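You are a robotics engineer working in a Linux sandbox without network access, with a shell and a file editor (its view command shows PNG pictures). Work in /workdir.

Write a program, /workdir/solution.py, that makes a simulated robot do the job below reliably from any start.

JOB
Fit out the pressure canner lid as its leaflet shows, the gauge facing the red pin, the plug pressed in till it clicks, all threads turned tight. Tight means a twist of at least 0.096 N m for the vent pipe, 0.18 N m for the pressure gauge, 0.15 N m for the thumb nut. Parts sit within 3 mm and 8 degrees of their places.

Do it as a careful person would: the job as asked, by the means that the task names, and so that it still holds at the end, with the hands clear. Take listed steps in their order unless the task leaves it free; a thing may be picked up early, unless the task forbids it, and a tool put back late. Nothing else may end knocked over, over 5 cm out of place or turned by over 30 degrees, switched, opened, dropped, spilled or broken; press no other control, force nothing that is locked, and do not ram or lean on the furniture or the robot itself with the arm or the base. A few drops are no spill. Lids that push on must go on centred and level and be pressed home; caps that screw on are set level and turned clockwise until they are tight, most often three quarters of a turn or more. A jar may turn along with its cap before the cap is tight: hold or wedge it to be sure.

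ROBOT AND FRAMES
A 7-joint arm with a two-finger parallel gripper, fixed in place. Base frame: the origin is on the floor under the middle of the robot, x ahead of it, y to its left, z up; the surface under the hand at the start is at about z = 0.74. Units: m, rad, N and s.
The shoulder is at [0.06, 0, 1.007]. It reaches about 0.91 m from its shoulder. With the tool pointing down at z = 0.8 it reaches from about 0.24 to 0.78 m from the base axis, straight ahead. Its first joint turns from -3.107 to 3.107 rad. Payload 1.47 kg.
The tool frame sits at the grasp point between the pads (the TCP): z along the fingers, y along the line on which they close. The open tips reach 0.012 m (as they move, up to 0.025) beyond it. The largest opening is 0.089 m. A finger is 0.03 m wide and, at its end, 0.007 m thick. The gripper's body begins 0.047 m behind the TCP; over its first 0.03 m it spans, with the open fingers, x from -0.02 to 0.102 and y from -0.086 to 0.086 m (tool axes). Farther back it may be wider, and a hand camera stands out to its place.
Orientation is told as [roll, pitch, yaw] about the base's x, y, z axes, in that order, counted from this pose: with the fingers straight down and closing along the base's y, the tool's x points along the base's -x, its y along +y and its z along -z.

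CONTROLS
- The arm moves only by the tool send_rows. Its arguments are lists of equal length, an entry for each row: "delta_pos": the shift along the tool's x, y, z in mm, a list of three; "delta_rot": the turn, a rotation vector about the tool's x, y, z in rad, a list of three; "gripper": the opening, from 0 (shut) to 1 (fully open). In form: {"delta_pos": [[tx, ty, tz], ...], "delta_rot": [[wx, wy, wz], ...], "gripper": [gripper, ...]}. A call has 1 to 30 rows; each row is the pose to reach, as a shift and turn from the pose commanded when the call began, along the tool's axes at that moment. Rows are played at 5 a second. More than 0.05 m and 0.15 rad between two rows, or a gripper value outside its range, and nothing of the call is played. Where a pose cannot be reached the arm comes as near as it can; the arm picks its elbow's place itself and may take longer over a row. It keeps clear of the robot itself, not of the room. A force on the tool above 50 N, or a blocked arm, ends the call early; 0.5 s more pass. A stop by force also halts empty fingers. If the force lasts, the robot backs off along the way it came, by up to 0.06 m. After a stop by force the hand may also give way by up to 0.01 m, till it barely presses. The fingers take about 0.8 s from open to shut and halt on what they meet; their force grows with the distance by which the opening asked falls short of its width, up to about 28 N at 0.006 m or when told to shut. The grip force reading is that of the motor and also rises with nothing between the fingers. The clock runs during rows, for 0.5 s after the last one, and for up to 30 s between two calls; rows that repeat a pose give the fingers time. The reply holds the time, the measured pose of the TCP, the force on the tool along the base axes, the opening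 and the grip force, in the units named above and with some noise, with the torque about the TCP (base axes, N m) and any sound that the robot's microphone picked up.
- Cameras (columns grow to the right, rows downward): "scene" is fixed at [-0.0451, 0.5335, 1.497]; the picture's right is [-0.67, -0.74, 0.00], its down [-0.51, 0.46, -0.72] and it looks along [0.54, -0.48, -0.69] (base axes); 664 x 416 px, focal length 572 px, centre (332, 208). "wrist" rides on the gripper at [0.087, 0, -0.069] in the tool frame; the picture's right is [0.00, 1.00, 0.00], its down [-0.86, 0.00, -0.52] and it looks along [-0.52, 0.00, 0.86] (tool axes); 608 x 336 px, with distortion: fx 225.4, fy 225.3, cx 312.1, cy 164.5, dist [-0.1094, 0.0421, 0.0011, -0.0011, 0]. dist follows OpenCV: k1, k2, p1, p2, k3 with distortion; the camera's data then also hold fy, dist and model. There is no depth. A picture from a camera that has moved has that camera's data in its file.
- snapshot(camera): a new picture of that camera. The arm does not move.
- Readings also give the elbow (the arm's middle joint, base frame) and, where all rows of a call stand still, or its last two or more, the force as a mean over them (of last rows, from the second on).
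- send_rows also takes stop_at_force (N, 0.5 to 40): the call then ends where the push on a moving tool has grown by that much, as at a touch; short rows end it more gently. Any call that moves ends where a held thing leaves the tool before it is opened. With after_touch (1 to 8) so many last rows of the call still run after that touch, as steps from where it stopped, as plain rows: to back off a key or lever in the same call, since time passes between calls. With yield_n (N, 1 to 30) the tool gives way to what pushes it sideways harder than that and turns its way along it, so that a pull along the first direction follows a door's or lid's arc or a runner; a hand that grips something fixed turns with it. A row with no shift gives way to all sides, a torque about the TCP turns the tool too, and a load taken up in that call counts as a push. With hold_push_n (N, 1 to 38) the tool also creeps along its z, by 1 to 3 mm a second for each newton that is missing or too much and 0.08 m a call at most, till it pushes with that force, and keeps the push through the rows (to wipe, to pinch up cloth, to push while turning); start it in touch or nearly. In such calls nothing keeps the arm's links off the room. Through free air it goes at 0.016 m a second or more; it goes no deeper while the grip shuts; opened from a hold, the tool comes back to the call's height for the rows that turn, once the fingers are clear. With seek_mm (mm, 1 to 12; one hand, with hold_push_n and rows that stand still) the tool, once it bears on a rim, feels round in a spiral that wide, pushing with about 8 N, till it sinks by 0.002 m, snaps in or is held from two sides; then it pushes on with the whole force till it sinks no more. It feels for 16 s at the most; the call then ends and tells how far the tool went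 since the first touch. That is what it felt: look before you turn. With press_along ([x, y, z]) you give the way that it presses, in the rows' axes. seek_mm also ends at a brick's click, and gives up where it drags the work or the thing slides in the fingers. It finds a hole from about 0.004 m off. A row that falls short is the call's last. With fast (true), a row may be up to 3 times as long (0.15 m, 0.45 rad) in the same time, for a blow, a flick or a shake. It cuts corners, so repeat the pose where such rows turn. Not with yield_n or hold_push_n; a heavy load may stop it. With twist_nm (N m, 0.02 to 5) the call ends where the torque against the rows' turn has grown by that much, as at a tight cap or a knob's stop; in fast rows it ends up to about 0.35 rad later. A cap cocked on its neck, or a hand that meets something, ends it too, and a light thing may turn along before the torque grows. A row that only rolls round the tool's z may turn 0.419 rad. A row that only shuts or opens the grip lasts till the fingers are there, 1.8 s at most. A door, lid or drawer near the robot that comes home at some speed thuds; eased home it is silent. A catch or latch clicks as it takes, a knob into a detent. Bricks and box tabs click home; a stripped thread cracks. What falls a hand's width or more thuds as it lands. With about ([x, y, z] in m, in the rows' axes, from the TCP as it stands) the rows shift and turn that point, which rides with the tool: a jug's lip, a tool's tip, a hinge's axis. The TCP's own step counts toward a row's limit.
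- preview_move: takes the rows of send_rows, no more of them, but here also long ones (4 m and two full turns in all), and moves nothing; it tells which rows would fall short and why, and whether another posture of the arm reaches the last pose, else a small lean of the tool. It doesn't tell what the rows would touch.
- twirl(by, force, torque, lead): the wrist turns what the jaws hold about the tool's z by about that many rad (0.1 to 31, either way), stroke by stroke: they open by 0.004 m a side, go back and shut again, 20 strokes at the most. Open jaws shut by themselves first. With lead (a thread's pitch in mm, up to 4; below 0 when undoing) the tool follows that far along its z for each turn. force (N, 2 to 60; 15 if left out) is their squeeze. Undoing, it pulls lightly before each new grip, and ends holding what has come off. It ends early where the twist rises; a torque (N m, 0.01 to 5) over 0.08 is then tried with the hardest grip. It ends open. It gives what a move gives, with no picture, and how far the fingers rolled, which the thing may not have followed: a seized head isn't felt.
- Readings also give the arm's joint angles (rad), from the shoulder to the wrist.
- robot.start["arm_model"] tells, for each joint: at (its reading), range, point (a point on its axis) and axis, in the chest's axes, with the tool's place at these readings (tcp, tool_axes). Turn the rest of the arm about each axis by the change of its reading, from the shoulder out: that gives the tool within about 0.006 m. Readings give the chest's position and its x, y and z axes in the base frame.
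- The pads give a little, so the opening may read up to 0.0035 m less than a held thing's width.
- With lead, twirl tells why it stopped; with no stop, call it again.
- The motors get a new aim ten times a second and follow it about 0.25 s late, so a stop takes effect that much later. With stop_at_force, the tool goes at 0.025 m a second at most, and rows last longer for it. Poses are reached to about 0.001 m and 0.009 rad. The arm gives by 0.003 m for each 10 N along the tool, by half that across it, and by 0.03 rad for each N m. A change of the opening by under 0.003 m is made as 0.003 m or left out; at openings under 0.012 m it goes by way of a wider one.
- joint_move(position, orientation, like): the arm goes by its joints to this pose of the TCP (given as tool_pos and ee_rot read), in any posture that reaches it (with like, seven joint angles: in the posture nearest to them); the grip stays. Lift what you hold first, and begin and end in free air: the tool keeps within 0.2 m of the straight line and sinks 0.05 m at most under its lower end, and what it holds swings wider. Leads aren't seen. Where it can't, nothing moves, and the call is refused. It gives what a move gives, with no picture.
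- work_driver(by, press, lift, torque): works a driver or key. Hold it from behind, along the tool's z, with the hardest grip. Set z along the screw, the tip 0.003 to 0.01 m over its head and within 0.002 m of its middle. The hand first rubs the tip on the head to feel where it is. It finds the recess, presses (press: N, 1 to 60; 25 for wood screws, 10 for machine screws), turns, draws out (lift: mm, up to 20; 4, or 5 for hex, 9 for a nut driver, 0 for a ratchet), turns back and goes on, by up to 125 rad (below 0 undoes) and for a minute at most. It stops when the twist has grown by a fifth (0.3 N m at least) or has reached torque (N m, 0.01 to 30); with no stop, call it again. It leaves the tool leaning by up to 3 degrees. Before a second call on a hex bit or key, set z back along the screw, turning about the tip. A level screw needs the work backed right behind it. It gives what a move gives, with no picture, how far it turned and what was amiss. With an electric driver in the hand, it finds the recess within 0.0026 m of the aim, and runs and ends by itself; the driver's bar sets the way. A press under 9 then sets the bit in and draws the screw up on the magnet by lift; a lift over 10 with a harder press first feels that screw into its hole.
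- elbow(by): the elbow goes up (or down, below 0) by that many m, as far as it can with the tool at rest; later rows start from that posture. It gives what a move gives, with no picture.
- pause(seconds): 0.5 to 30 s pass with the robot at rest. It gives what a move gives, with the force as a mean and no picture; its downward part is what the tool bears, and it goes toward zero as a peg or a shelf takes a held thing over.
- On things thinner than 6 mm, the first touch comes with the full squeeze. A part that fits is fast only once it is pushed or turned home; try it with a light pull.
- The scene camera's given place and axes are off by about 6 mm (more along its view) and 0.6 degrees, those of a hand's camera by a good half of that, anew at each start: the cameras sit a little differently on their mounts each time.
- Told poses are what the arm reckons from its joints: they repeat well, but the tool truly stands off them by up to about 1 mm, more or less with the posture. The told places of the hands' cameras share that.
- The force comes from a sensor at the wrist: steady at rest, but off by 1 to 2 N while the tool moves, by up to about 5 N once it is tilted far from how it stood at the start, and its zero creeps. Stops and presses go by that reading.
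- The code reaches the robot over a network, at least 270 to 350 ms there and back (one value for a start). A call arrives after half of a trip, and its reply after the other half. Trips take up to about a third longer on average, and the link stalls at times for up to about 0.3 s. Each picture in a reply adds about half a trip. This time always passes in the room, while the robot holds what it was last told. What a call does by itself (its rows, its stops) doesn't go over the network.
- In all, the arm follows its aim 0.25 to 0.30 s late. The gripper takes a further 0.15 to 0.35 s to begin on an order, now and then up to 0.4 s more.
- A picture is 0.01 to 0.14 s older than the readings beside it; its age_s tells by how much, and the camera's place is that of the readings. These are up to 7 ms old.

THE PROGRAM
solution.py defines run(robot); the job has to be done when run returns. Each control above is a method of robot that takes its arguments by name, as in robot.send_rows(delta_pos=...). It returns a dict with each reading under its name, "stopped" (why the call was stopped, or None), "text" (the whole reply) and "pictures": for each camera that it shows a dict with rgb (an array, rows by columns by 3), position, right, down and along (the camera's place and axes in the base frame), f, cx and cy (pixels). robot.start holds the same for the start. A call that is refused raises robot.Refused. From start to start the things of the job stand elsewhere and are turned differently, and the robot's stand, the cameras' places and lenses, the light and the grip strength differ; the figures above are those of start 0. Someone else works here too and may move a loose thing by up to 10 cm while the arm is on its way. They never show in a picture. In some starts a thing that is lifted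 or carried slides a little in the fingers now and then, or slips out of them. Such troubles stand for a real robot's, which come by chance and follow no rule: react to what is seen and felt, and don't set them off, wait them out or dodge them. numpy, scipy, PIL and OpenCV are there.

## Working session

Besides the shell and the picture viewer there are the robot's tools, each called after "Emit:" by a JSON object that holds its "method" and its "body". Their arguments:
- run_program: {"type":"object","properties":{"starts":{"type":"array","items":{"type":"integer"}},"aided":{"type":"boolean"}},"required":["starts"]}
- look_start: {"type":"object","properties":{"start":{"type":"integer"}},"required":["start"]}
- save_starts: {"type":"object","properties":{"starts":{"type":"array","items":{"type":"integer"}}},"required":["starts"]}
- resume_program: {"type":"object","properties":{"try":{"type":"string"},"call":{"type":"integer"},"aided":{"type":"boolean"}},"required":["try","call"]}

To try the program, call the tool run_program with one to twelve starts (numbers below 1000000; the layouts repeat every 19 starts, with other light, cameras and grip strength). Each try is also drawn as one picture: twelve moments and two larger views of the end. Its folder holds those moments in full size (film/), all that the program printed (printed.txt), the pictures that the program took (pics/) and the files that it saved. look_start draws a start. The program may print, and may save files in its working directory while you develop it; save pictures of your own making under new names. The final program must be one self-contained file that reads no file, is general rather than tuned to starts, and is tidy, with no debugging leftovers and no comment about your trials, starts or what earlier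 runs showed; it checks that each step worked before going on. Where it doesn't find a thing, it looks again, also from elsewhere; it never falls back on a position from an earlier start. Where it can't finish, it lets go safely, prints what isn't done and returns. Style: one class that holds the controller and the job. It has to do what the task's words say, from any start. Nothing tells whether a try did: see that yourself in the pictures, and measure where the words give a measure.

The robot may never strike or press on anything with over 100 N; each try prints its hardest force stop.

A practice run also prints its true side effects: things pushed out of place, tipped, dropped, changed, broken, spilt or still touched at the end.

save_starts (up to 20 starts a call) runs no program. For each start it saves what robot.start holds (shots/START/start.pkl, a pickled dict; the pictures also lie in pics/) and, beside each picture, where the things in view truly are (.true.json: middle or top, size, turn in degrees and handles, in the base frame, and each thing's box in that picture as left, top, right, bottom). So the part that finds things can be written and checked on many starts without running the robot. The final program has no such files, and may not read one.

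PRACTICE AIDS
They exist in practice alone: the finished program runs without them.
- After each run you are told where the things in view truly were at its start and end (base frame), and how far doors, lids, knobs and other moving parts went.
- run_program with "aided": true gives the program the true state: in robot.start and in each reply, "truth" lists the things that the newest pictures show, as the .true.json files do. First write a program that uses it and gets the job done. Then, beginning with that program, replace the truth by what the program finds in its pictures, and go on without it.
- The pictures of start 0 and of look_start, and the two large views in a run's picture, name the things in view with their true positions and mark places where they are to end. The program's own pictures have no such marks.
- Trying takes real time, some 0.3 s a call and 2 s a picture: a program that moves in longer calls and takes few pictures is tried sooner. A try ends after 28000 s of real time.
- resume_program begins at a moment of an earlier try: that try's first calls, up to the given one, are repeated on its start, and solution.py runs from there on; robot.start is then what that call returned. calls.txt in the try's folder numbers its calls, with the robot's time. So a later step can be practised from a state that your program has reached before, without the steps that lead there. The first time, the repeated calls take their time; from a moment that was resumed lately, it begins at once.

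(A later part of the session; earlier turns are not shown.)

```bash
cd /workdir && ls && ls runs | tail -8 && cat build.sh && wc -l src/*.py
```

```text
ba.py
bench.py
body.py
build.sh
collect.py
devlog.py
dry.py
dry2.py
dv.py
ed.py
lg.sh
lib0.py
mkres.py
moved.py
ov.py
ph.py
pics
runs
shots
sm.py
solution.py
src
start0
t1.py
t10.py
t11.py
t12.py
t13.py
t14.py
t15.py
t2.py
t3.py
t4.py
t5.py
t6.py
t7.py
t8.py
t9.py
t9b.py
tmp
tools.py
truthpose.py
049_start169
050_start158
050_start161
050_start166
051_start162
051_start163
051_start164
051_start165
#!/bin/bash
cd /workdir
SRC="src/a_geometry.py src/b_arm.py src/c_vision.py src/c2_finding.py src/c3_grasps.py src/d_motion.py src/e_job.py"
if [ "$1" = final ]; then cat $SRC > solution.py; else cat $SRC truthpose.py devlog.py "$@" > solution.py; fi
python3 -c "import ast;ast.parse(open('solution.py').read())" && wc solution.py
  197 src/a_geometry.py
  113 src/b_arm.py
  236 src/c2_finding.py
  112 src/c3_grasps.py
  174 src/c_vision.py
  210 src/d_motion.py
  640 src/e_job.py
 1682 total
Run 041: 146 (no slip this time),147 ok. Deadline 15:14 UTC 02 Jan
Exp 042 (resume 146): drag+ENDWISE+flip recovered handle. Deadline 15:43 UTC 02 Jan
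Run 043: dev build src_043 on 149-154
Run 043: 149-152,154 ok; 153 FAILED (gauge never picked). next start 155
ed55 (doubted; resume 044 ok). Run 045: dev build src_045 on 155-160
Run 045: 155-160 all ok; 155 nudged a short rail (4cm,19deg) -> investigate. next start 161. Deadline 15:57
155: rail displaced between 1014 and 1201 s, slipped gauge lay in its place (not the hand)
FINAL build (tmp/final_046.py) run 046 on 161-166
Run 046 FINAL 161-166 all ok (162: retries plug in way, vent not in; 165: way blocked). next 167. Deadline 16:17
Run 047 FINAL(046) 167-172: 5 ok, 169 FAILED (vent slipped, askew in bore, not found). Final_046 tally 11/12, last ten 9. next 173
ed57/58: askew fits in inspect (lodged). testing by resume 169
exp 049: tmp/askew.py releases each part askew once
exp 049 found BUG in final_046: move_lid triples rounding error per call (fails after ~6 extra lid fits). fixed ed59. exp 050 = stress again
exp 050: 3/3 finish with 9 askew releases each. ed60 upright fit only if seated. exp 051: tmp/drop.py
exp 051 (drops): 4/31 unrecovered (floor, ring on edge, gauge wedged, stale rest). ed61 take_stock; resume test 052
```

```bash
cd /workdir && cat src/e_job.py
```

```text
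    def find_lid(self):
        """Finds the lid and the leaflet behind it, and learns from the lid how the hand's camera sits."""
        picture = self.robot.start["pictures"]["scene"]
        for attempt in range(4):
            middle, plainness = spot_lid(read_view(picture, colour_cast(picture["rgb"])))
            if plainness > 0.6:
                break
            self.glide(shift(z=0.03) @ turn(z=0.25 * (-1) ** attempt * (attempt + 1)) @ self.tool)
            picture = self.robot.snapshot(camera="scene")["pictures"]["scene"]
        else:
            raise Setback("the lid isn't to be seen")
        lid = shift(*middle) @ turn(z=bearing(middle))
        self.poses = {"lid": lid, "leaflet": lid @ shift(x=0.2)}
        views = [self.look_down_on_lid()]
        lid = orient_lid(views[0], spot_lid(views[0])[0], np.radians(range(0, 360, 2)))
        self.poses = {"lid": lid, "leaflet": lid @ shift(x=LEAFLET_BEHIND - 0.02)}
        self.clutter = apply(self.poses["leaflet"], np.vstack([SKINS["leaflet"] + [0, side, 0] for side in (-0.06, 0.06)]))
        views += self.look_around(apply(lid, [0, 0, 0.04]), 0.19, 3)
        self.mount, self.poses["lid"] = calibrate(views, lid)
        self.follow_lid(views)
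        return views

    def look_down_on_lid(self):
        middle = self.poses["lid"][:3, 3]
        above = tool_pose(middle, bearing(middle), 0.547) @ shift(*-(CAMERA_AT + 0.33 * CAMERA_AIM))
        if not any(self.travel(above, joints) for joints in postures(self.arm, above)):
            raise Setback("there is no way to the lid")
        return self.picture()

    def move_lid(self, lid):
        move = lid @ inverse(self.poses["lid"])
        self.poses.update({name: move @ self.poses[name] for name in SEATS if self.is_lodged(name)}, lid=lid)

    def follow_lid(self, views):
        """Measures anew where the lid stands, with what is on it. If the views don't show it there, it is sought from above."""
        things = {**self.things("lid"), **({self.held.name: self.tool @ self.held.pose} if self.held else {})}
        lid, match = fit(views, "lid", self.poses["lid"], LEVEL if len(views) > 1 else FLAT, (8, 6, 4, 3, 2, 2), things=things)
        if match > 0.17:
            return self.move_lid(lid)
        self.rise(0.07)
        view = self.look_down_on_lid()
        lid = orient_lid(view, spot_lid(view)[0], bearing(lid[:3, 0]) + np.radians(range(-50, 51, 2)))
        fits = [fit([view], "lid", start, FLAT, (8, 6, 4, 3, 2, 2)) for start in (lid, self.poses["lid"])]
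        self.move_lid(max(fits, key=lambda option: option[1])[0])
        raise Setback("the lid wasn't where it had been")

    def scan(self, slant):
        """Pictures from all over the work place."""
        return [view for spot in SCAN_SPOTS for view in self.look(apply(self.poses["lid"], [*spot, 0]), 0.26, slant)]

    def survey(self):
        """Finds the lid, the leaflet, the table and what lies on it."""
        views = self.find_lid() + self.scan(0)
        self.mount, lid = calibrate(views, self.poses["lid"] @ shift(z=TABLE_TOP - self.poses["lid"][2, 3]))
        leaflets = [fit(views, "leaflet", lid @ shift(LEAFLET_BEHIND, side), FLAT, (12, 8, 4, 2))
                    for side in np.arange(-0.06, 0.07, 0.02)]
        self.poses = {"lid": lid, "leaflet": max(leaflets, key=lambda option: option[1])[0]}
        self.take_stock(views)

    def take_stock(self, views):
        """Finds anew all that isn't on the lid yet, and what else is in the way."""
        loose = [name for name in FINDING_ORDER if name not in SEATS or not self.is_lodged(name)]
        self.poses = self.things(*loose)
        volume = fuse(views, self.poses["lid"], *WORK_PLACE, self.poses["lid"])
        if self.table is None:
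            self.table = table_outline(volume)
        for name in loose:
            pose, match = locate(views, volume, kind_of(name), self.poses, self.table)
            if match > 0.17:
                self.poses[name] = pose
        wood = volume.points[:, :, 2:17][volume.shares[:, :, 2:17, WOOD] > 0.8]
        known = cKDTree(np.vstack([apply(pose, SKINS[kind_of(name)])[:, :2] for name, pose in self.poses.items()]))
        self.clutter = wood[(inset(self.table, wood) > 0.01) & (known.query(wood[:, :2])[0] > 0.015)][::2]

    def search(self, name, views, middle, radius, least=0.2):
        """Looks for a part in the views, within a square; tells whether something there matches it at least so well."""
        others, last = self.things(name), self.poses.get(name)
        volume = fuse(views, shift(*middle[:2], TABLE_TOP), [-radius, -radius, 0], [radius, radius, 0.1], self.poses["lid"])
        pose, match = locate(views, volume, kind_of(name), others, self.table, last)
        if match > least:
            self.poses[name] = reconsider(views, kind_of(name), pose, others)[0]
        elif last is not None:
            self.lose(name, last)
        return match > least

    def sight(self, name):
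        """Finds a loose part from close by: where it was last seen, else around there, else anywhere."""
        kind = kind_of(name)
        for attempt in range(6):
            if name in self.poses:
                middle = apply(self.poses[name], MIDDLES[kind])
                found = self.search(name, self.look_around(middle, 0.15, 3, name), middle, 0.06, 0.2 - 0.02 * attempt)
                if found and np.linalg.norm(apply(self.poses[name], MIDDLES[kind]) - middle) < 0.03:
                    return self.read_dial() if name == "gauge" else None
            if name not in self.poses and name in self.traces and attempt != 2:
                self.search(name, self.look_around(self.traces[name], 0.24, 3), self.traces.pop(name), 0.16)
            if name not in self.poses:
                views = self.scan(0.15 * attempt) + self.look_around(apply(self.poses["lid"], [0, 0, 0.04]), 0.22)
                self.search(name, views, self.poses["lid"][:3, 3], 0.42)
        raise Setback(f"the {name} isn't to be found")

    def read_dial(self):
        """Looks which side of the standing gauge is its face."""
        gauge = self.poses["gauge"]
        if gauge[2, 2] > 0.9:
            views = [view for side in (1, -1)
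                     for view in self.look(apply(gauge, DIAL[:3, 3]), 0.16, 0.9, (), "gauge", side * gauge[:3, 0])]
            if print_on(views, gauge) < 0:
                self.poses["gauge"] = gauge @ turn(z=np.pi)

    # ------------------------------------------------------------ picking and placing

    def mishaps(self, tool):
        return sum(alike(failed, tool, 0.02, 0.97) for failed in self.failed)

    def crowding(self, tool, grasp, own, others):
        """What it costs that the hand comes near things at this grasp, or failed there before; infinite where it touches them."""
        back, closing, gap = inverse(tool), hand_boxes(grasp.width + 0.6 * MM, grasp.opening), np.inf
        for points in others:
            gap = min(gap, box_gap(closing, apply(back, points)))
            if gap < 0.9 * MM:
                return np.inf
        play = box_gap(hand_boxes(grasp.opening, grasp.opening), apply(back, swept(own)))
        if play < MM or box_gap(closing, apply(back, own)) == 0:
            return np.inf
        return 0.4 * max(5 - gap / MM, 0) + 0.02 * max(20 - gap / MM, 0) + 0.4 * max(2.5 - play / MM, 0) + 3 * self.mishaps(tool)

    def stance_finder(self, name):
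        """A function that lists the arm's stances for a grasp on this part at a pose, as things stand now."""
        points, reached, known = self.obstacles(name), {}, {}

        @functools.cache
        def around(*spot):
            distance = np.linalg.norm(points - spot, axis=1)
            return [swept(points[(distance >= near) & (distance < far)][::step])
                    for near, far, step in ((0, 0.04, 1), (0.04, 0.07, 1), (0.07, 0.36, 2))]

        def stances(grasp, part):
            tool, way, case = part @ grasp.tool, (grasp.way, part.tobytes()), (id(grasp), part.tobytes())
            if way not in reached:
                reached[way] = [joints for joints in postures(self.arm, tool) if self.arm_is_clear(joints, points)
                                and solve(self.arm, shift(z=0.05) @ tool, joints) is not None]
            if reached[way] and case not in known:
                known[case] = self.crowding(tool, grasp, apply(part, SKINS[kind_of(name)]), around(*part[:3, 3]))
            return [SimpleNamespace(tool=tool, joints=joints, cost=known[case])
                    for joints in reached[way] if known[case] < np.inf]

        return stances

    def plan(self, name, pose, targets):
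        """The best way to take a part at a pose and set it at one of the targets, which differ only in place and azimuth."""
        grasps, placings, best, patience = grasps_of(kind_of(name)), {}, None, 120
        for cost, index, spin in ranked_grasps(kind_of(name), pose, targets[0]):
            grasp = grasps[index]
            patience -= best is not None
            if best and (cost > best.cost or patience < 0):
                break
            picks = self.stances(grasp, pose @ turn(z=spin)) if placings.get(index, True) else []
            if picks and index not in placings:
                places = (place for target in targets for place in self.stances(grasp, target))
                placings[index] = list(itertools.islice(places, 24))
            for pick, place in itertools.product(picks, placings.get(index, [])):
                effort = 0.1 * np.abs(pick.joints - place.joints).max() + 0.03 * abs(pick.joints[6])
                total = cost + pick.cost + place.cost + effort
                if best is None or total < best.cost:
                    best = SimpleNamespace(cost=total, grasp=grasp, pick=pick, place=place, end=place.tool @ inverse(grasp.tool))
        return best

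    def cramping(self, spots, tree):
        """What it costs that spots are near the table's edge or the points of the tree, or are awkward to reach."""
        room = np.minimum(tree.query(spots[:, :2])[0], inset(self.table, spots) - 0.005)
        return -40 * np.minimum(room, 0.06) + 5 * np.maximum(np.abs(np.linalg.norm(spots[:, :2], axis=1) - 0.48) - 0.12, 0)

    def parking_spots(self, name, near):
        """Clear places on the table for a part, the best first."""
        spots = apply(self.poses["lid"], np.mgrid[-0.24:0.17:0.015, -0.3:0.31:0.015, :1].reshape(3, -1).T)
        spots[:, 2] = TABLE_TOP
        costs = self.cramping(spots, cKDTree(self.obstacles(name)[:, :2])) + np.linalg.norm(spots - near, axis=1)
        chosen = []
        for spot in spots[np.argsort(costs)][np.sort(costs) < costs.min() + 0.6]:
            if len(chosen) < 4 and all(np.linalg.norm(spot - other) > 0.03 for other in chosen):
                chosen.append(spot)
        return chosen

    def seat_pose(self, name, height, yaw=0.0):
        return self.poses["lid"] @ shift(*SEATS[name].at + height * UP) @ turn(z=yaw)

    def on_seat(self, name, pose):
        """A pose as seen from a part's seat: how far off its axis, how high above the table, and how turned on the lid.

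        A part is lodged where it stands on its seat at all, and seated where it stands there straight.
        """
        pose = inverse(self.seat_pose(name, 0)) @ pose
        off, height, upright = np.linalg.norm(pose[:2, 3]), pose[2, 3], pose[2, 2]
        lodged = off < 9 * MM and height > SEATS[name].home - 5 * MM and upright > 0.5
        return SimpleNamespace(off=off, height=height, yaw=bearing(pose[:3, 0]),
                               lodged=lodged, seated=lodged and off < 2.5 * MM and upright > 0.98)

    def is_lodged(self, name):
        return name in self.poses and self.on_seat(name, self.poses[name]).lodged

    def is_seated(self, name):
        return name in self.poses and self.on_seat(name, self.poses[name]).seated

    def go_above(self, stance, height):
        goal = shift(z=height) @ stance.tool
        joints = solve(self.arm, goal, stance.joints, spare=0)
        if joints is None or not self.travel(goal, joints):
            self.failed.append(stance.tool)
            raise Setback("the way is blocked")

    def lower(self, goal, force=4, step=0.0015):
        """Comes down on a pose, gently over the last part, until there or until it touches; returns how far it fell short."""
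        guard = {"stop_at_force": force}
        if self.tool[2, 3] - goal[2, 3] < 0.012 or self.glide(shift(z=0.006) @ goal, step=2 * step, rest=1, **guard):
            self.glide(goal, step=step, rest=1, **guard)
        return self.tool[2, 3] - goal[2, 3]

    def pick(self, name, plan):
        """Takes a part, after a last look that it is still where it was. A second search that found it there counts for more."""
        kind, seen, grasp = kind_of(name), self.poses[name], plan.grasp
        self.grip(grasp.opening)
        self.go_above(plan.pick, 0.035)
        view, lodged, leeway = self.picture(), self.is_lodged(name), (0.3 * MM, 0.02) if name == "gauge" else (3 * MM, 0.1)
        pose, match = (seen, 1) if lodged else fit([view], kind, seen, FLAT, (3, 2, 2), leeway, things=self.things(name))
        if match < 0.15 or np.linalg.norm(apply(pose, MIDDLES[kind]) - apply(seen, MIDDLES[kind])) > 2.5 * MM:
            if not alike(self.doubted, seen, 3 * MM, 0.98, [2]):
                self.doubted = seen
                raise Setback(f"the {name} seems to have moved")
            pose = seen
        tool = shift(*apply(pose, grasp.centre) - apply(seen, grasp.centre)) @ plan.pick.tool
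        self.failed.append(tool)
        to_ground = 3 * MM if kind == "washer" and grasp.depth < 3 * MM else 0
        if self.lower(shift(z=-to_ground) @ tool, force=3) - to_ground > np.clip(grasp.cover - 3.5 * MM, 1.5 * MM, 4 * MM):
            raise Setback(f"something is in the way of the {name}")
        in_hand = inverse(self.tool) @ tool @ inverse(grasp.tool)
        in_hand[1, 3] -= apply(in_hand, grasp.centre)[1]
        width = self.grip(0)
        if not grasp.width - 6.5 * MM < width < grasp.width + 2 * MM or width < 2 * MM:
            raise Setback(f"the fingers missed the {name}")
        self.clicked = False
        self.held = SimpleNamespace(name=name, pose=in_hand, width=width, grasp=grasp, origin=plan.pick)
        del self.poses[name], self.failed[-1]
        if lodged and not self.glide(shift(z=0.012) @ self.tool, step=MM, stop_at_force=7):
            self.let_go()
            raise Setback(f"the {name} is fast on its seat")
        self.rise(0.03)

    def let_go(self):
        held, self.held = self.held, None
        self.poses[held.name] = self.tool @ held.pose
        self.grip(held.grasp.opening)
        self.rise(0.03)

    def set_down(self, stance):
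        self.go_above(stance, 0.03)
        self.lower(shift(z=-3 * MM) @ stance.tool @ inverse(self.held.pose @ self.held.grasp.tool), force=3, step=MM)
        self.let_go()

    def check_hold(self, view):
        """Measures how the part sits in the fingers; it may have slid down them, as they stand now or as they took it."""
< truncated lines 263-368 >
..., :2])
        moves = [length * turn(z=yaw)[:3, 0] for length in (0.015, 0.03, 0.045) for yaw in YAWS]
        moves = [move for move in moves if gap_to((foot + 1.2 * move - 3 * MM * UP)[None], others) < 0
                 and all(gap_to(own + share * move + 2 * MM * UP, others) > -MM for share in (0.3, 0.6, 1))]
        tools = [tool_pose(top, azimuth, tilt) @ shift(aside, 0, -tip_depth(0))
                 for tilt, aside in FINGERTIP_LEANS for azimuth in YAWS]
        boxes, near = hand_boxes(0, 0), swept(points[np.linalg.norm(points - top, axis=1) < 0.3])
        stances = [SimpleNamespace(tool=tool, joints=joints) for tool in tools
                   if clearance(tool, boxes, near) > MM and not any(alike(failed, tool, 0.005, 0.97) for failed in self.failed)
                   for joints in postures(self.arm, tool) if self.arm_is_clear(joints, points)]

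        def cost(move):
            visits = sum(np.linalg.norm((failed[:3, 3] - top - move)[:2]) < 0.02 for failed in self.failed)
            return self.cramping((foot + move)[None], raised)[0] + visits

        for move in sorted(moves, key=cost):
            for stance in stances:
                end = shift(*move) @ stance.tool
                if (min(clearance(tool, boxes, near) for tool in (end, (end + stance.tool) / 2)) > MM
                        and solve(self.arm, end, stance.joints, spare=0) is not None):
                    yield stance, move
                    break

    def plan_drag(self, name):
        """The best drag after which a part can be gripped, or else the best of all."""
        drags = list(itertools.islice(self.drags(name), 12))
        if not drags:
            raise Setback(f"there is no way to take the {name}")
        return next((drag for drag in drags if self.plan_parking(name, shift(*drag[1]) @ self.poses[name])), drags[0])

    def drag(self, name):
        """Draws a part that is too hemmed in to be gripped into the open, by pressing on its top."""
        stance, move = self.plan_drag(name)
        self.grip(0)
        self.go_above(stance, 0.03)
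        self.failed.append(stance.tool)
        self.lower(shift(z=-3 * MM) @ stance.tool, force=3, step=MM)
        self.glide(shift(*move) @ self.tool, step=2 * MM, hold_push_n=4, press_along=(-self.tool[2, :3]).tolist())
        self.rise(0.03)
        self.poses[name] = shift(*move) @ self.poses[name]

    def bring(self, name):
        """Takes a part to its seat, by way of the table where it has to be taken anew."""
        seat = SEATS[name]
        for _ in range(6):
            if not self.is_lodged(name):
                self.sight(name)
            plan = self.plan_move(name)
            if not plan:
                self.parked = []
                self.drag(name)
                continue
            self.pick(name, plan)
            if self.on_seat(name, plan.end).off > MM:
                self.set_down(plan.place)
                self.parked = [*self.parked[-2:], plan.end]
                continue
            self.insert(name, plan.place)
            place = self.on_seat(name, self.tool @ self.held.pose)
            self.let_go()
            self.poses[name] = self.seat_pose(name, seat.lowest if seat.lead else max(place.height, seat.home), place.yaw)
            return
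        raise Setback(f"the {name} doesn't come to lie well")

    # ------------------------------------------------------------ fastening

    def fit_on_seat(self, name, views):
        """The pose on its seat in which a part best matches the views, and that match; an askew one has to do clearly better."""
        kind, seat, others, yaw = kind_of(name), SEATS[name], self.things(name), self.on_seat(name, self.poses[name]).yaw
        fits = [fit(views, kind, self.seat_pose(name, height, yaw), LEVEL, things=others)
                for height in np.arange(seat.home, seat.entry + 3 * MM, 5 * MM)]
        fits = [(pose, match) for pose, match in fits if self.on_seat(name, pose).seated]
        for lean, way in itertools.product((0.35, 0.8), YAWS[::3]):
            askew = self.seat_pose(name, seat.entry - 2 * MM, yaw) @ turn(lean * np.cos(way), lean * np.sin(way))
            pose, match = fit(views, kind, askew, FREE, (8, 6, 4, 3, 2, 2), things=others)
            fits.append((pose, 0.75 * match))
        return max(fits, key=lambda option: option[1])

    def inspect(self, name):
        """Looks how a part stands on its seat; where it isn't seen there, it is taken to have fallen off."""
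        kind, views = kind_of(name), []
        if kind in PROBED:
            return self.probe(name)
        for slant in (0.55, 0.8):
            views += self.look_around(apply(self.poses[name], MIDDLES[kind]), 0.15, 2, name, slant)
            self.follow_lid(views)
            pose, match = self.fit_on_seat(name, views)
            place = self.on_seat(name, pose)
            if match > 0.16 and (place.seated or place.lodged and len(views) > 2):
                self.poses[name] = pose
                return
        self.lose(name, self.poses[name])

    def probe(self, name):
        """Feels how high a part stands on its seat; where nothing is felt there, it is taken to have fallen off."""
        seat, opening, yaw = SEATS[name], PROBED[kind_of(name)], self.on_seat(name, self.poses[name]).yaw
        self.poses[name] = self.seat_pose(name, seat.entry, yaw)
        tool = self.take_from_above(name, SKINS[kind_of(name)][:, 2].max(), opening, opening, YAWS)
        height = seat.home - 4 * MM + self.lower(shift(z=seat.home - 4 * MM - seat.entry) @ tool, force=3)
        self.rise(seat.entry - height + 0.015)
        self.poses[name] = self.seat_pose(name, height, yaw)
        if height < seat.home - 1.5 * MM:
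            self.lose(name, self.poses[name])

    def is_home(self, name):
        return self.is_seated(name) and self.on_seat(name, self.poses[name]).height < SEATS[name].home + 2.2 * MM

    def take_from_above(self, name, tip_height, width, opening, azimuths):
        """Sets the fingers over a seat with their tips this high on the part, and the wrist free to turn clockwise."""
        axis = self.seat_pose(name, 0)[:3, 3] * [1, 1, 0]
        point = axis + (self.poses[name][2, 3] + tip_height + tip_depth(width)) * UP
        stances = [SimpleNamespace(tool=tool, joints=joints) for tool in (tool_pose(point, azimuth) for azimuth in azimuths)
                   for joints in postures(self.arm, tool)]
        if not stances:
            raise Setback(f"the {name} is out of reach")
        stance = min(stances, key=lambda stance: abs(stance.joints[6] + np.pi / 2) + 3 * self.mishaps(stance.tool))
        self.grip(opening)
        self.go_above(stance, SKINS[kind_of(name)][:, 2].max() - tip_height + 0.015)
        self.follow_lid([self.picture()])
        return shift(*self.seat_pose(name, 0)[:3, 3] * [1, 1, 0] - axis) @ stance.tool

    def screw_in(self, name):
        """Twirls the nut or the vent pipe until it proves tight twice over; fingers that slip on it ask for less to spare."""
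        seat, (width, low, _, _), proofs = SEATS[name], HOLDS[name][0], 0
        tool = self.take_from_above(name, (low + 2.5) * MM, width * MM, (width + 8) * MM, YAWS)
        lowest = tool[2, 3] - (self.on_seat(name, self.poses[name]).height - seat.home)
        if self.lower(tool) > 2 * MM:
            raise Setback(f"something is in the way of the {name}")
        for spare in [1.6] * 6 + [1.25] * 5:
            self.note(self.robot.twirl(by=8, force=20, torque=spare * seat.tight, lead=seat.lead))
            proofs = proofs + 1 if "rose to the torque" in (self.reading["stopped"] or "") else 0
            if proofs > (1 if self.reading["fingers rolled"] < 1 else 2):
                return self.rise(0.035)
            if "hold nothing" in (self.reading["stopped"] or ""):
                break
            self.glide(tool_pose([*tool[:2, 3], max(self.tool[2, 3], lowest)], bearing(self.tool[:3, 0])), rest=1)
        raise Setback(f"the {name} doesn't get tight")

    def press_home(self, forces):
        """Presses straight down, harder and harder until there is a click, and eases off again."""
        down, idle = (-self.tool[2, :3]).tolist(), np.array(self.reading["wrist_force"])
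        for force in (*forces, 1):
            if not self.clicked or force == 1:
                relief = GIVE * (self.reading["wrist_force"] - idle) * [1, 1, 0]
                self.glide(shift(*relief) @ self.tool, rest=8, hold_push_n=force, press_along=down)

    def press_plug(self):
        """Presses the plug home with the shut fingertips."""
        tool = self.take_from_above("plug", 0.021, 0, 0, YAWS)
        self.lower(shift(z=-0.004) @ tool)
        self.press_home(PUSHES)
        self.rise(0.03)
        if not self.clicked and not self.is_home("plug"):
            raise Setback("the plug hasn't clicked")

    def draw_tight(self, twist):
        """Turns on a degree at a time until the twist, which reads unsteadily, averages this much; tells whether it does."""
        twists = []
        for _ in range(8):
            self.glide(self.tool @ turn(z=np.radians(1)))
            twists.append(self.reading["moment"][2])
            if len(twists) > 3 and np.mean(twists[-3:]) > twist:
                return True
        return False

    def wind_gauge(self, angle, twist):
        """Turns the gauge clockwise by the angle, half a turn at a time, unless the twist stops it; tells whether it is tight."""
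        seat, yaw, way = SEATS["gauge"], bearing(self.poses["gauge"][:3, 0]), np.sign(angle)
        tool = self.take_from_above("gauge", 0.038, 0.02, 0.074, [yaw + np.pi / 2, yaw - np.pi / 2])
        if self.lower(tool) > 2 * MM:
            raise Setback("something is in the way of the gauge")
        hold = inverse(tool) @ self.poses["gauge"]
        while True:
            if self.grip(0) < 0.016:
                self.lose("gauge", self.poses["gauge"])
                raise Setback("the fingers missed the gauge")
            stroke, azimuth = way * min(2.8 - way * self.joints[6], np.pi, abs(angle)), bearing(self.tool[:3, 0])
            goals = [tool_pose(tool[:3, 3] - part / (2 * np.pi) * seat.lead * MM * UP, azimuth - part)
                     for part in np.linspace(0, stroke, 4)[1:]]
            stopped = not all(self.glide(goal, turn_step=0.04, twist_nm=twist) for goal in goals)
            tight = stopped and way > 0 and self.draw_tight(1.3 * seat.tight)
            self.poses["gauge"], angle, tool = self.tool @ hold, angle - stroke, goals[-1]
            if stopped or abs(angle) < 0.01:
                self.grip(0.034)
                self.rise(0.045)
                return tight
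            self.grip(0.074)
            for back in (np.pi / 2, np.pi):
                self.glide(tool @ turn(z=-way * back), turn_step=0.3, rest=1)
            hold = turn(z=np.pi) @ hold

    def screw_on_gauge(self):
        """Screws the gauge on. It gets tight after whole turns, so one that twice proves to face wrongly is started anew."""
        seat = SEATS["gauge"]
        turns = round((seat.lowest - seat.home) / (seat.lead * MM))
        for attempt in range(5):
            if not self.wind_gauge(2 * np.pi * (turns + 1), 1.5 * seat.tight):
                raise Setback("the gauge doesn't get tight")
            yaw = bearing(self.poses["gauge"][:3, 0])
            self.follow_lid(self.look_around(apply(self.poses["lid"], [0, 0, 0.04]), 0.22))
            self.poses["gauge"] = self.seat_pose("gauge", seat.home, yaw - bearing(self.poses["lid"][:3, 0]))
            self.read_dial()
            if abs(wrap(self.on_seat("gauge", self.poses["gauge"]).yaw - np.pi)) < 0.1:
                return self.probe("gauge")
            if attempt % 2:
                self.wind_gauge(-2 * np.pi * turns - 0.2, 1.0)
                self.bring("gauge")
        raise Setback("the gauge doesn't come to face the pin")

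    # ------------------------------------------------------------ the job

    def put_away(self):
        """Sets the held part down as it lay before: at a clear place, or else right below the hand."""
        name, grasp, origin = self.held.name, self.held.grasp, self.held.origin.tool
        stances, part = self.stance_finder(name), origin @ inverse(grasp.tool)
        options = [stance for spot, yaw in itertools.product(self.parking_spots(name, origin[:3, 3]), YAWS[::2])
                   for stance in stances(grasp, laid(kind_of(name), part, spot, yaw))]
        for stance in sorted(options, key=lambda stance: stance.cost + 0.1 * np.abs(stance.joints - self.joints).max())[:4]:
            with contextlib.suppress(Setback):
                self.set_down(stance)
            if not self.held:
                return
        self.lower(shift(z=TABLE_TOP - self.tool[2, 3]) @ self.tool)
        self.let_go()

    def recover(self):
        """Gets the hand empty and into free air."""
        with contextlib.suppress(Setback):
            if self.held:
                self.rise(0.03)
                return self.put_away()
        self.grip(max(self.reading["grip_width"] + 7 * MM, self.opening, 14 * MM))
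        self.rise(0.03)

    def install(self, name):
        """Brings a part, fastens it, and makes sure that it sits where it should."""
        fasten = {"nut": lambda: self.screw_in(name), "vent pipe": lambda: self.screw_in(name),
                  "plug": self.press_plug, "gauge": self.screw_on_gauge}.get(name)
        fastenings, self.parked = 0, []
        for attempt in range(10):
            try:
                if attempt % 3 == 2:
                    self.take_stock(self.scan(0.2) + self.look_around(apply(self.poses["lid"], [0, 0, 0.04]), 0.22))
                if attempt and self.is_lodged(name):
                    self.inspect(name)
                if not self.is_home(name) and (not self.is_seated(name) or not fasten or fastenings > 1):
                    fastenings = 0
                    self.bring(name)
                if fasten and not (name == "plug" and self.clicked):
                    fastenings += 1
                    fasten()
                if name in self.poses and not (kind_of(name) in PROBED and self.is_home(name)):
                    self.inspect(name)
                if self.is_home(name):
                    return
            except (Setback, self.robot.Refused) as setback:
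                print(f"Trying again: {setback}.")
                self.recover()
        raise Setback(f"the {name} couldn't be fitted")

    def run(self):
        try:
            self.survey()
            for name in SEATS:
                self.install(name)
                self.done.append(name)
        except (Setback, self.robot.Refused) as setback:
            print(f"Stopped, as {setback}. Not done: {', '.join(name for name in SEATS if name not in self.done)}.")
        self.rise(0.05)


def run(robot):
    CannerFitter(robot).run()
```

Emit:
{"method": "resume_program", "body": {"try": "051_start165", "call": 885, "aided": true}}

```text
start 165: the program ran to its end; ended at 2297 s after 193 calls; force stops 0; side effects: none; picture: runs/052_start165/film.png
truly, at the start (base frame, m): lid handle middle [0.213, 0.771, 0.756], turned -140.0 degrees; lock pin middle [0.311, 0.178, 0.751], turned -149.0 degrees; regulator weight middle [0.114, 0.391, 0.76], turned 42.0 degrees; weight ring middle [0.211, 0.646, 0.744], turned -26.0 degrees; weight ring middle [0.098, 0.649, 0.744], turned -82.0 degrees; gauge washer middle [0.097, 0.545, 0.756], turned -50.0 degrees; thumb nut middle [0.169, 0.61, 0.746], turned -51.0 degrees; safety plug middle [0.348, 0.209, 0.749], turned 75.0 degrees; vent pipe middle [0.548, 0.346, 0.75], turned 15.0 degrees; pressure gauge middle [0.477, 0.348, 0.768], turned 76.0 degrees; long rail middle [-0.007, 0.615, 0.762], turned -45.0 degrees; long rail middle [-0.039, 0.647, 0.762], turned -45.0 degrees; washer rest middle [0.097, 0.545, 0.747], turned -50.0 degrees
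truly, at the end (base frame, m): lid handle middle [0.301, 0.454, 0.79], turned 133.0 degrees; lock pin middle [0.244, 0.277, 0.748], turned -20.0 degrees; regulator weight middle [0.319, 0.377, 0.806], turned 41.0 degrees; weight ring middle [0.257, 0.48, 0.779], turned -172.0 degrees; weight ring middle [0.181, 0.537, 0.749], turned -54.0 degrees; gauge washer middle [0.347, 0.499, 0.787], turned -113.0 degrees; thumb nut middle [0.3, 0.453, 0.812], turned -149.0 degrees; safety plug middle [0.18, 0.32, 0.749], turned -69.0 degrees; vent pipe middle [0.46, 0.433, 0.748], turned -19.0 degrees; pressure gauge middle [0.347, 0.5, 0.823], turned -44.0 degrees; pressure canner lid middle [0.3, 0.453, 0.776], turned -45.0 degrees; canner lid leaflet middle [0.47, 0.611, 0.883], turned -46.0 degrees; fittings board middle [0.456, 0.329, 0.753], turned -45.0 degrees; washer rest middle [0.091, 0.545, 0.747], turned -52.0 degrees; short rail middle [0.09, 0.712, 0.762], turned -45.0 degrees; short rail middle [0.154, 0.776, 0.762], turned -45.0 degrees
```

```bash
cd /workdir && cut -c1-220 runs/052_start165/log.txt | head -120; cat runs/052_start165/printed.txt | head -30; cat tmp/exp52.py
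```

```text
[9 t=1845 p3] search washer 0.06 3 match 0.66 at -81.1 210.6 17.1 tilt 0 err 0.6 -2.0 1.2 0deg
[9 t=1845 p3] plan washer 0>0 0.3s cost 2.69 way (0, 0) at 0.0 -0.0 -3.0 pick 0 c0.56 place 0 c1.85 q 1.0 0.5 -0.0 1.8 0.0 0.8 1.3
[17 t=1864 p4] picked washer width 23.5 match 0.77
[20 t=1867 p5] hold washer shift 0.0 0.0 0.0 at 65.8 0.6 70.1 tilt 0 err -0.1 -0.1 0.2 0deg
[20 t=1867 p5]    lid 1 match 0.53 2.1 0.4 0.0 0.17
[26 t=1881 p5]    lowered: part at 66.4 0.7 46.4 F 0.1 1.3 3.7 aim 3: 0.16
[28 t=1884 p5] DONE washer  yaw -60.2 
[38 t=1899 p8] search gauge 0.06 3 match 0.50 at 49.3 -198.9 29.8 tilt 90 err -0.4 -1.9 1.9 0deg
[38 t=1899 p8] plan gauge 90>0 1.7s cost 3.31 way (2, 160) at 4.0 0.0 -3.0 pick -20 c0.74 place 70 c0.00 q 1.9 0.8 -0.0 1.8 -0.9 1.6 2.7
[44 t=1920 p9]    lowered short by 0.8
[46 t=1924 p9] picked gauge width 52.0 match 0.49
   [48] REFUSED joint_move it found no way there; nothing moved
   [50] REFUSED joint_move it found no way there; nothing moved
   [52] REFUSED joint_move it found no way there; nothing moved
   [54] REFUSED joint_move it found no way there; nothing moved
Trying again: the way is blocked.
[59 t=1945 p9]    lowered: part at -133.3 -104.5 12.2 F 0.8 -0.5 0.2 
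[71 t=1966 p12] search gauge 0.06 3 match 0.44 at -149.9 -133.6 11.1 tilt 90 err -0.4 -1.8 1.1 0deg
[71 t=1966 p12] plan gauge 90>0 1.4s cost 2.52 way (2, 150) at 8.0 0.0 -4.5 pick -30 c0.00 place 60 c0.00 q 1.8 0.9 0.0 1.5 -0.5 1.7 2.7
[79 t=1989 p13] picked gauge width 52.0 match 0.47
[83 t=1999 p13]    lowered: part at -149.5 120.1 2.9 F 1.0 -0.8 0.9 
[96 t=2021 p16] search gauge 0.06 3 match 0.32 at -151.3 117.8 34.4 tilt 0 err -0.4 -2.2 0.0 0deg
   print 0.0548
[102 t=2039 p18] plan gauge 0>0 0.3s cost 0.13 way (0, 0) at 0.0 0.0 -6.0 pick 0 c0.00 place 0 c0.00 q 1.0 0.5 0.0 1.7 0.0 0.9 1.8
[110 t=2054 p19] picked gauge width 20.0 match 0.31
[114 t=2060 p20] hold gauge shift 0.0 0.1 0.0 at 65.7 -0.7 104.0 tilt 0 err -0.2 0.7 0.1 0deg
[117 t=2066 p20]    lowered: part at 66.4 0.3 54.1 F 0.5 -0.2 0.7 aim 1: 0.03
[118 t=2068 p20]    lowered: part at 66.5 0.2 54.1 F 0.5 -0.5 0.8 
[120 t=2072 p20]    engages True 1 F 0.9 0.5 -4.6
[126 t=2084 p21]    lid 1 match 0.59 -0.3 -0.1 0.0 -0.86
[128 t=2090 p21]    lowered short by 0.8
   [167] t=2254 send_rows z 112.8 w 20.0 F -1.1 -0.3 2.0 M [0.12, 0.09, -0.18] | stopped in row 26: the torque grew by the amount asked; the  |  
[171 t=2258 p21] draw_tight True 4 steps 2.8 deg M 0.28
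[173 t=2262 p21] wound (25.132741228718345, 0.27) True yaw -179.5
   print 0.0565
[190 t=2291 p26]    lid 1 match 0.55 -0.4 0.6 0.0 -0.36
[192 t=2296 p26]    lowered short by 3.5
[193 t=2297 p26] probe gauge -0.5
[193 t=2297 p26] DONE gauge at 66.0 -0.0 83.0 tilt 0 err 0.2 -2.1 0.1 0deg yaw -179.8 true yaw -179
def go(F):
    for n in ('washer','gauge'): F.install(n); F.done.append(n)
```

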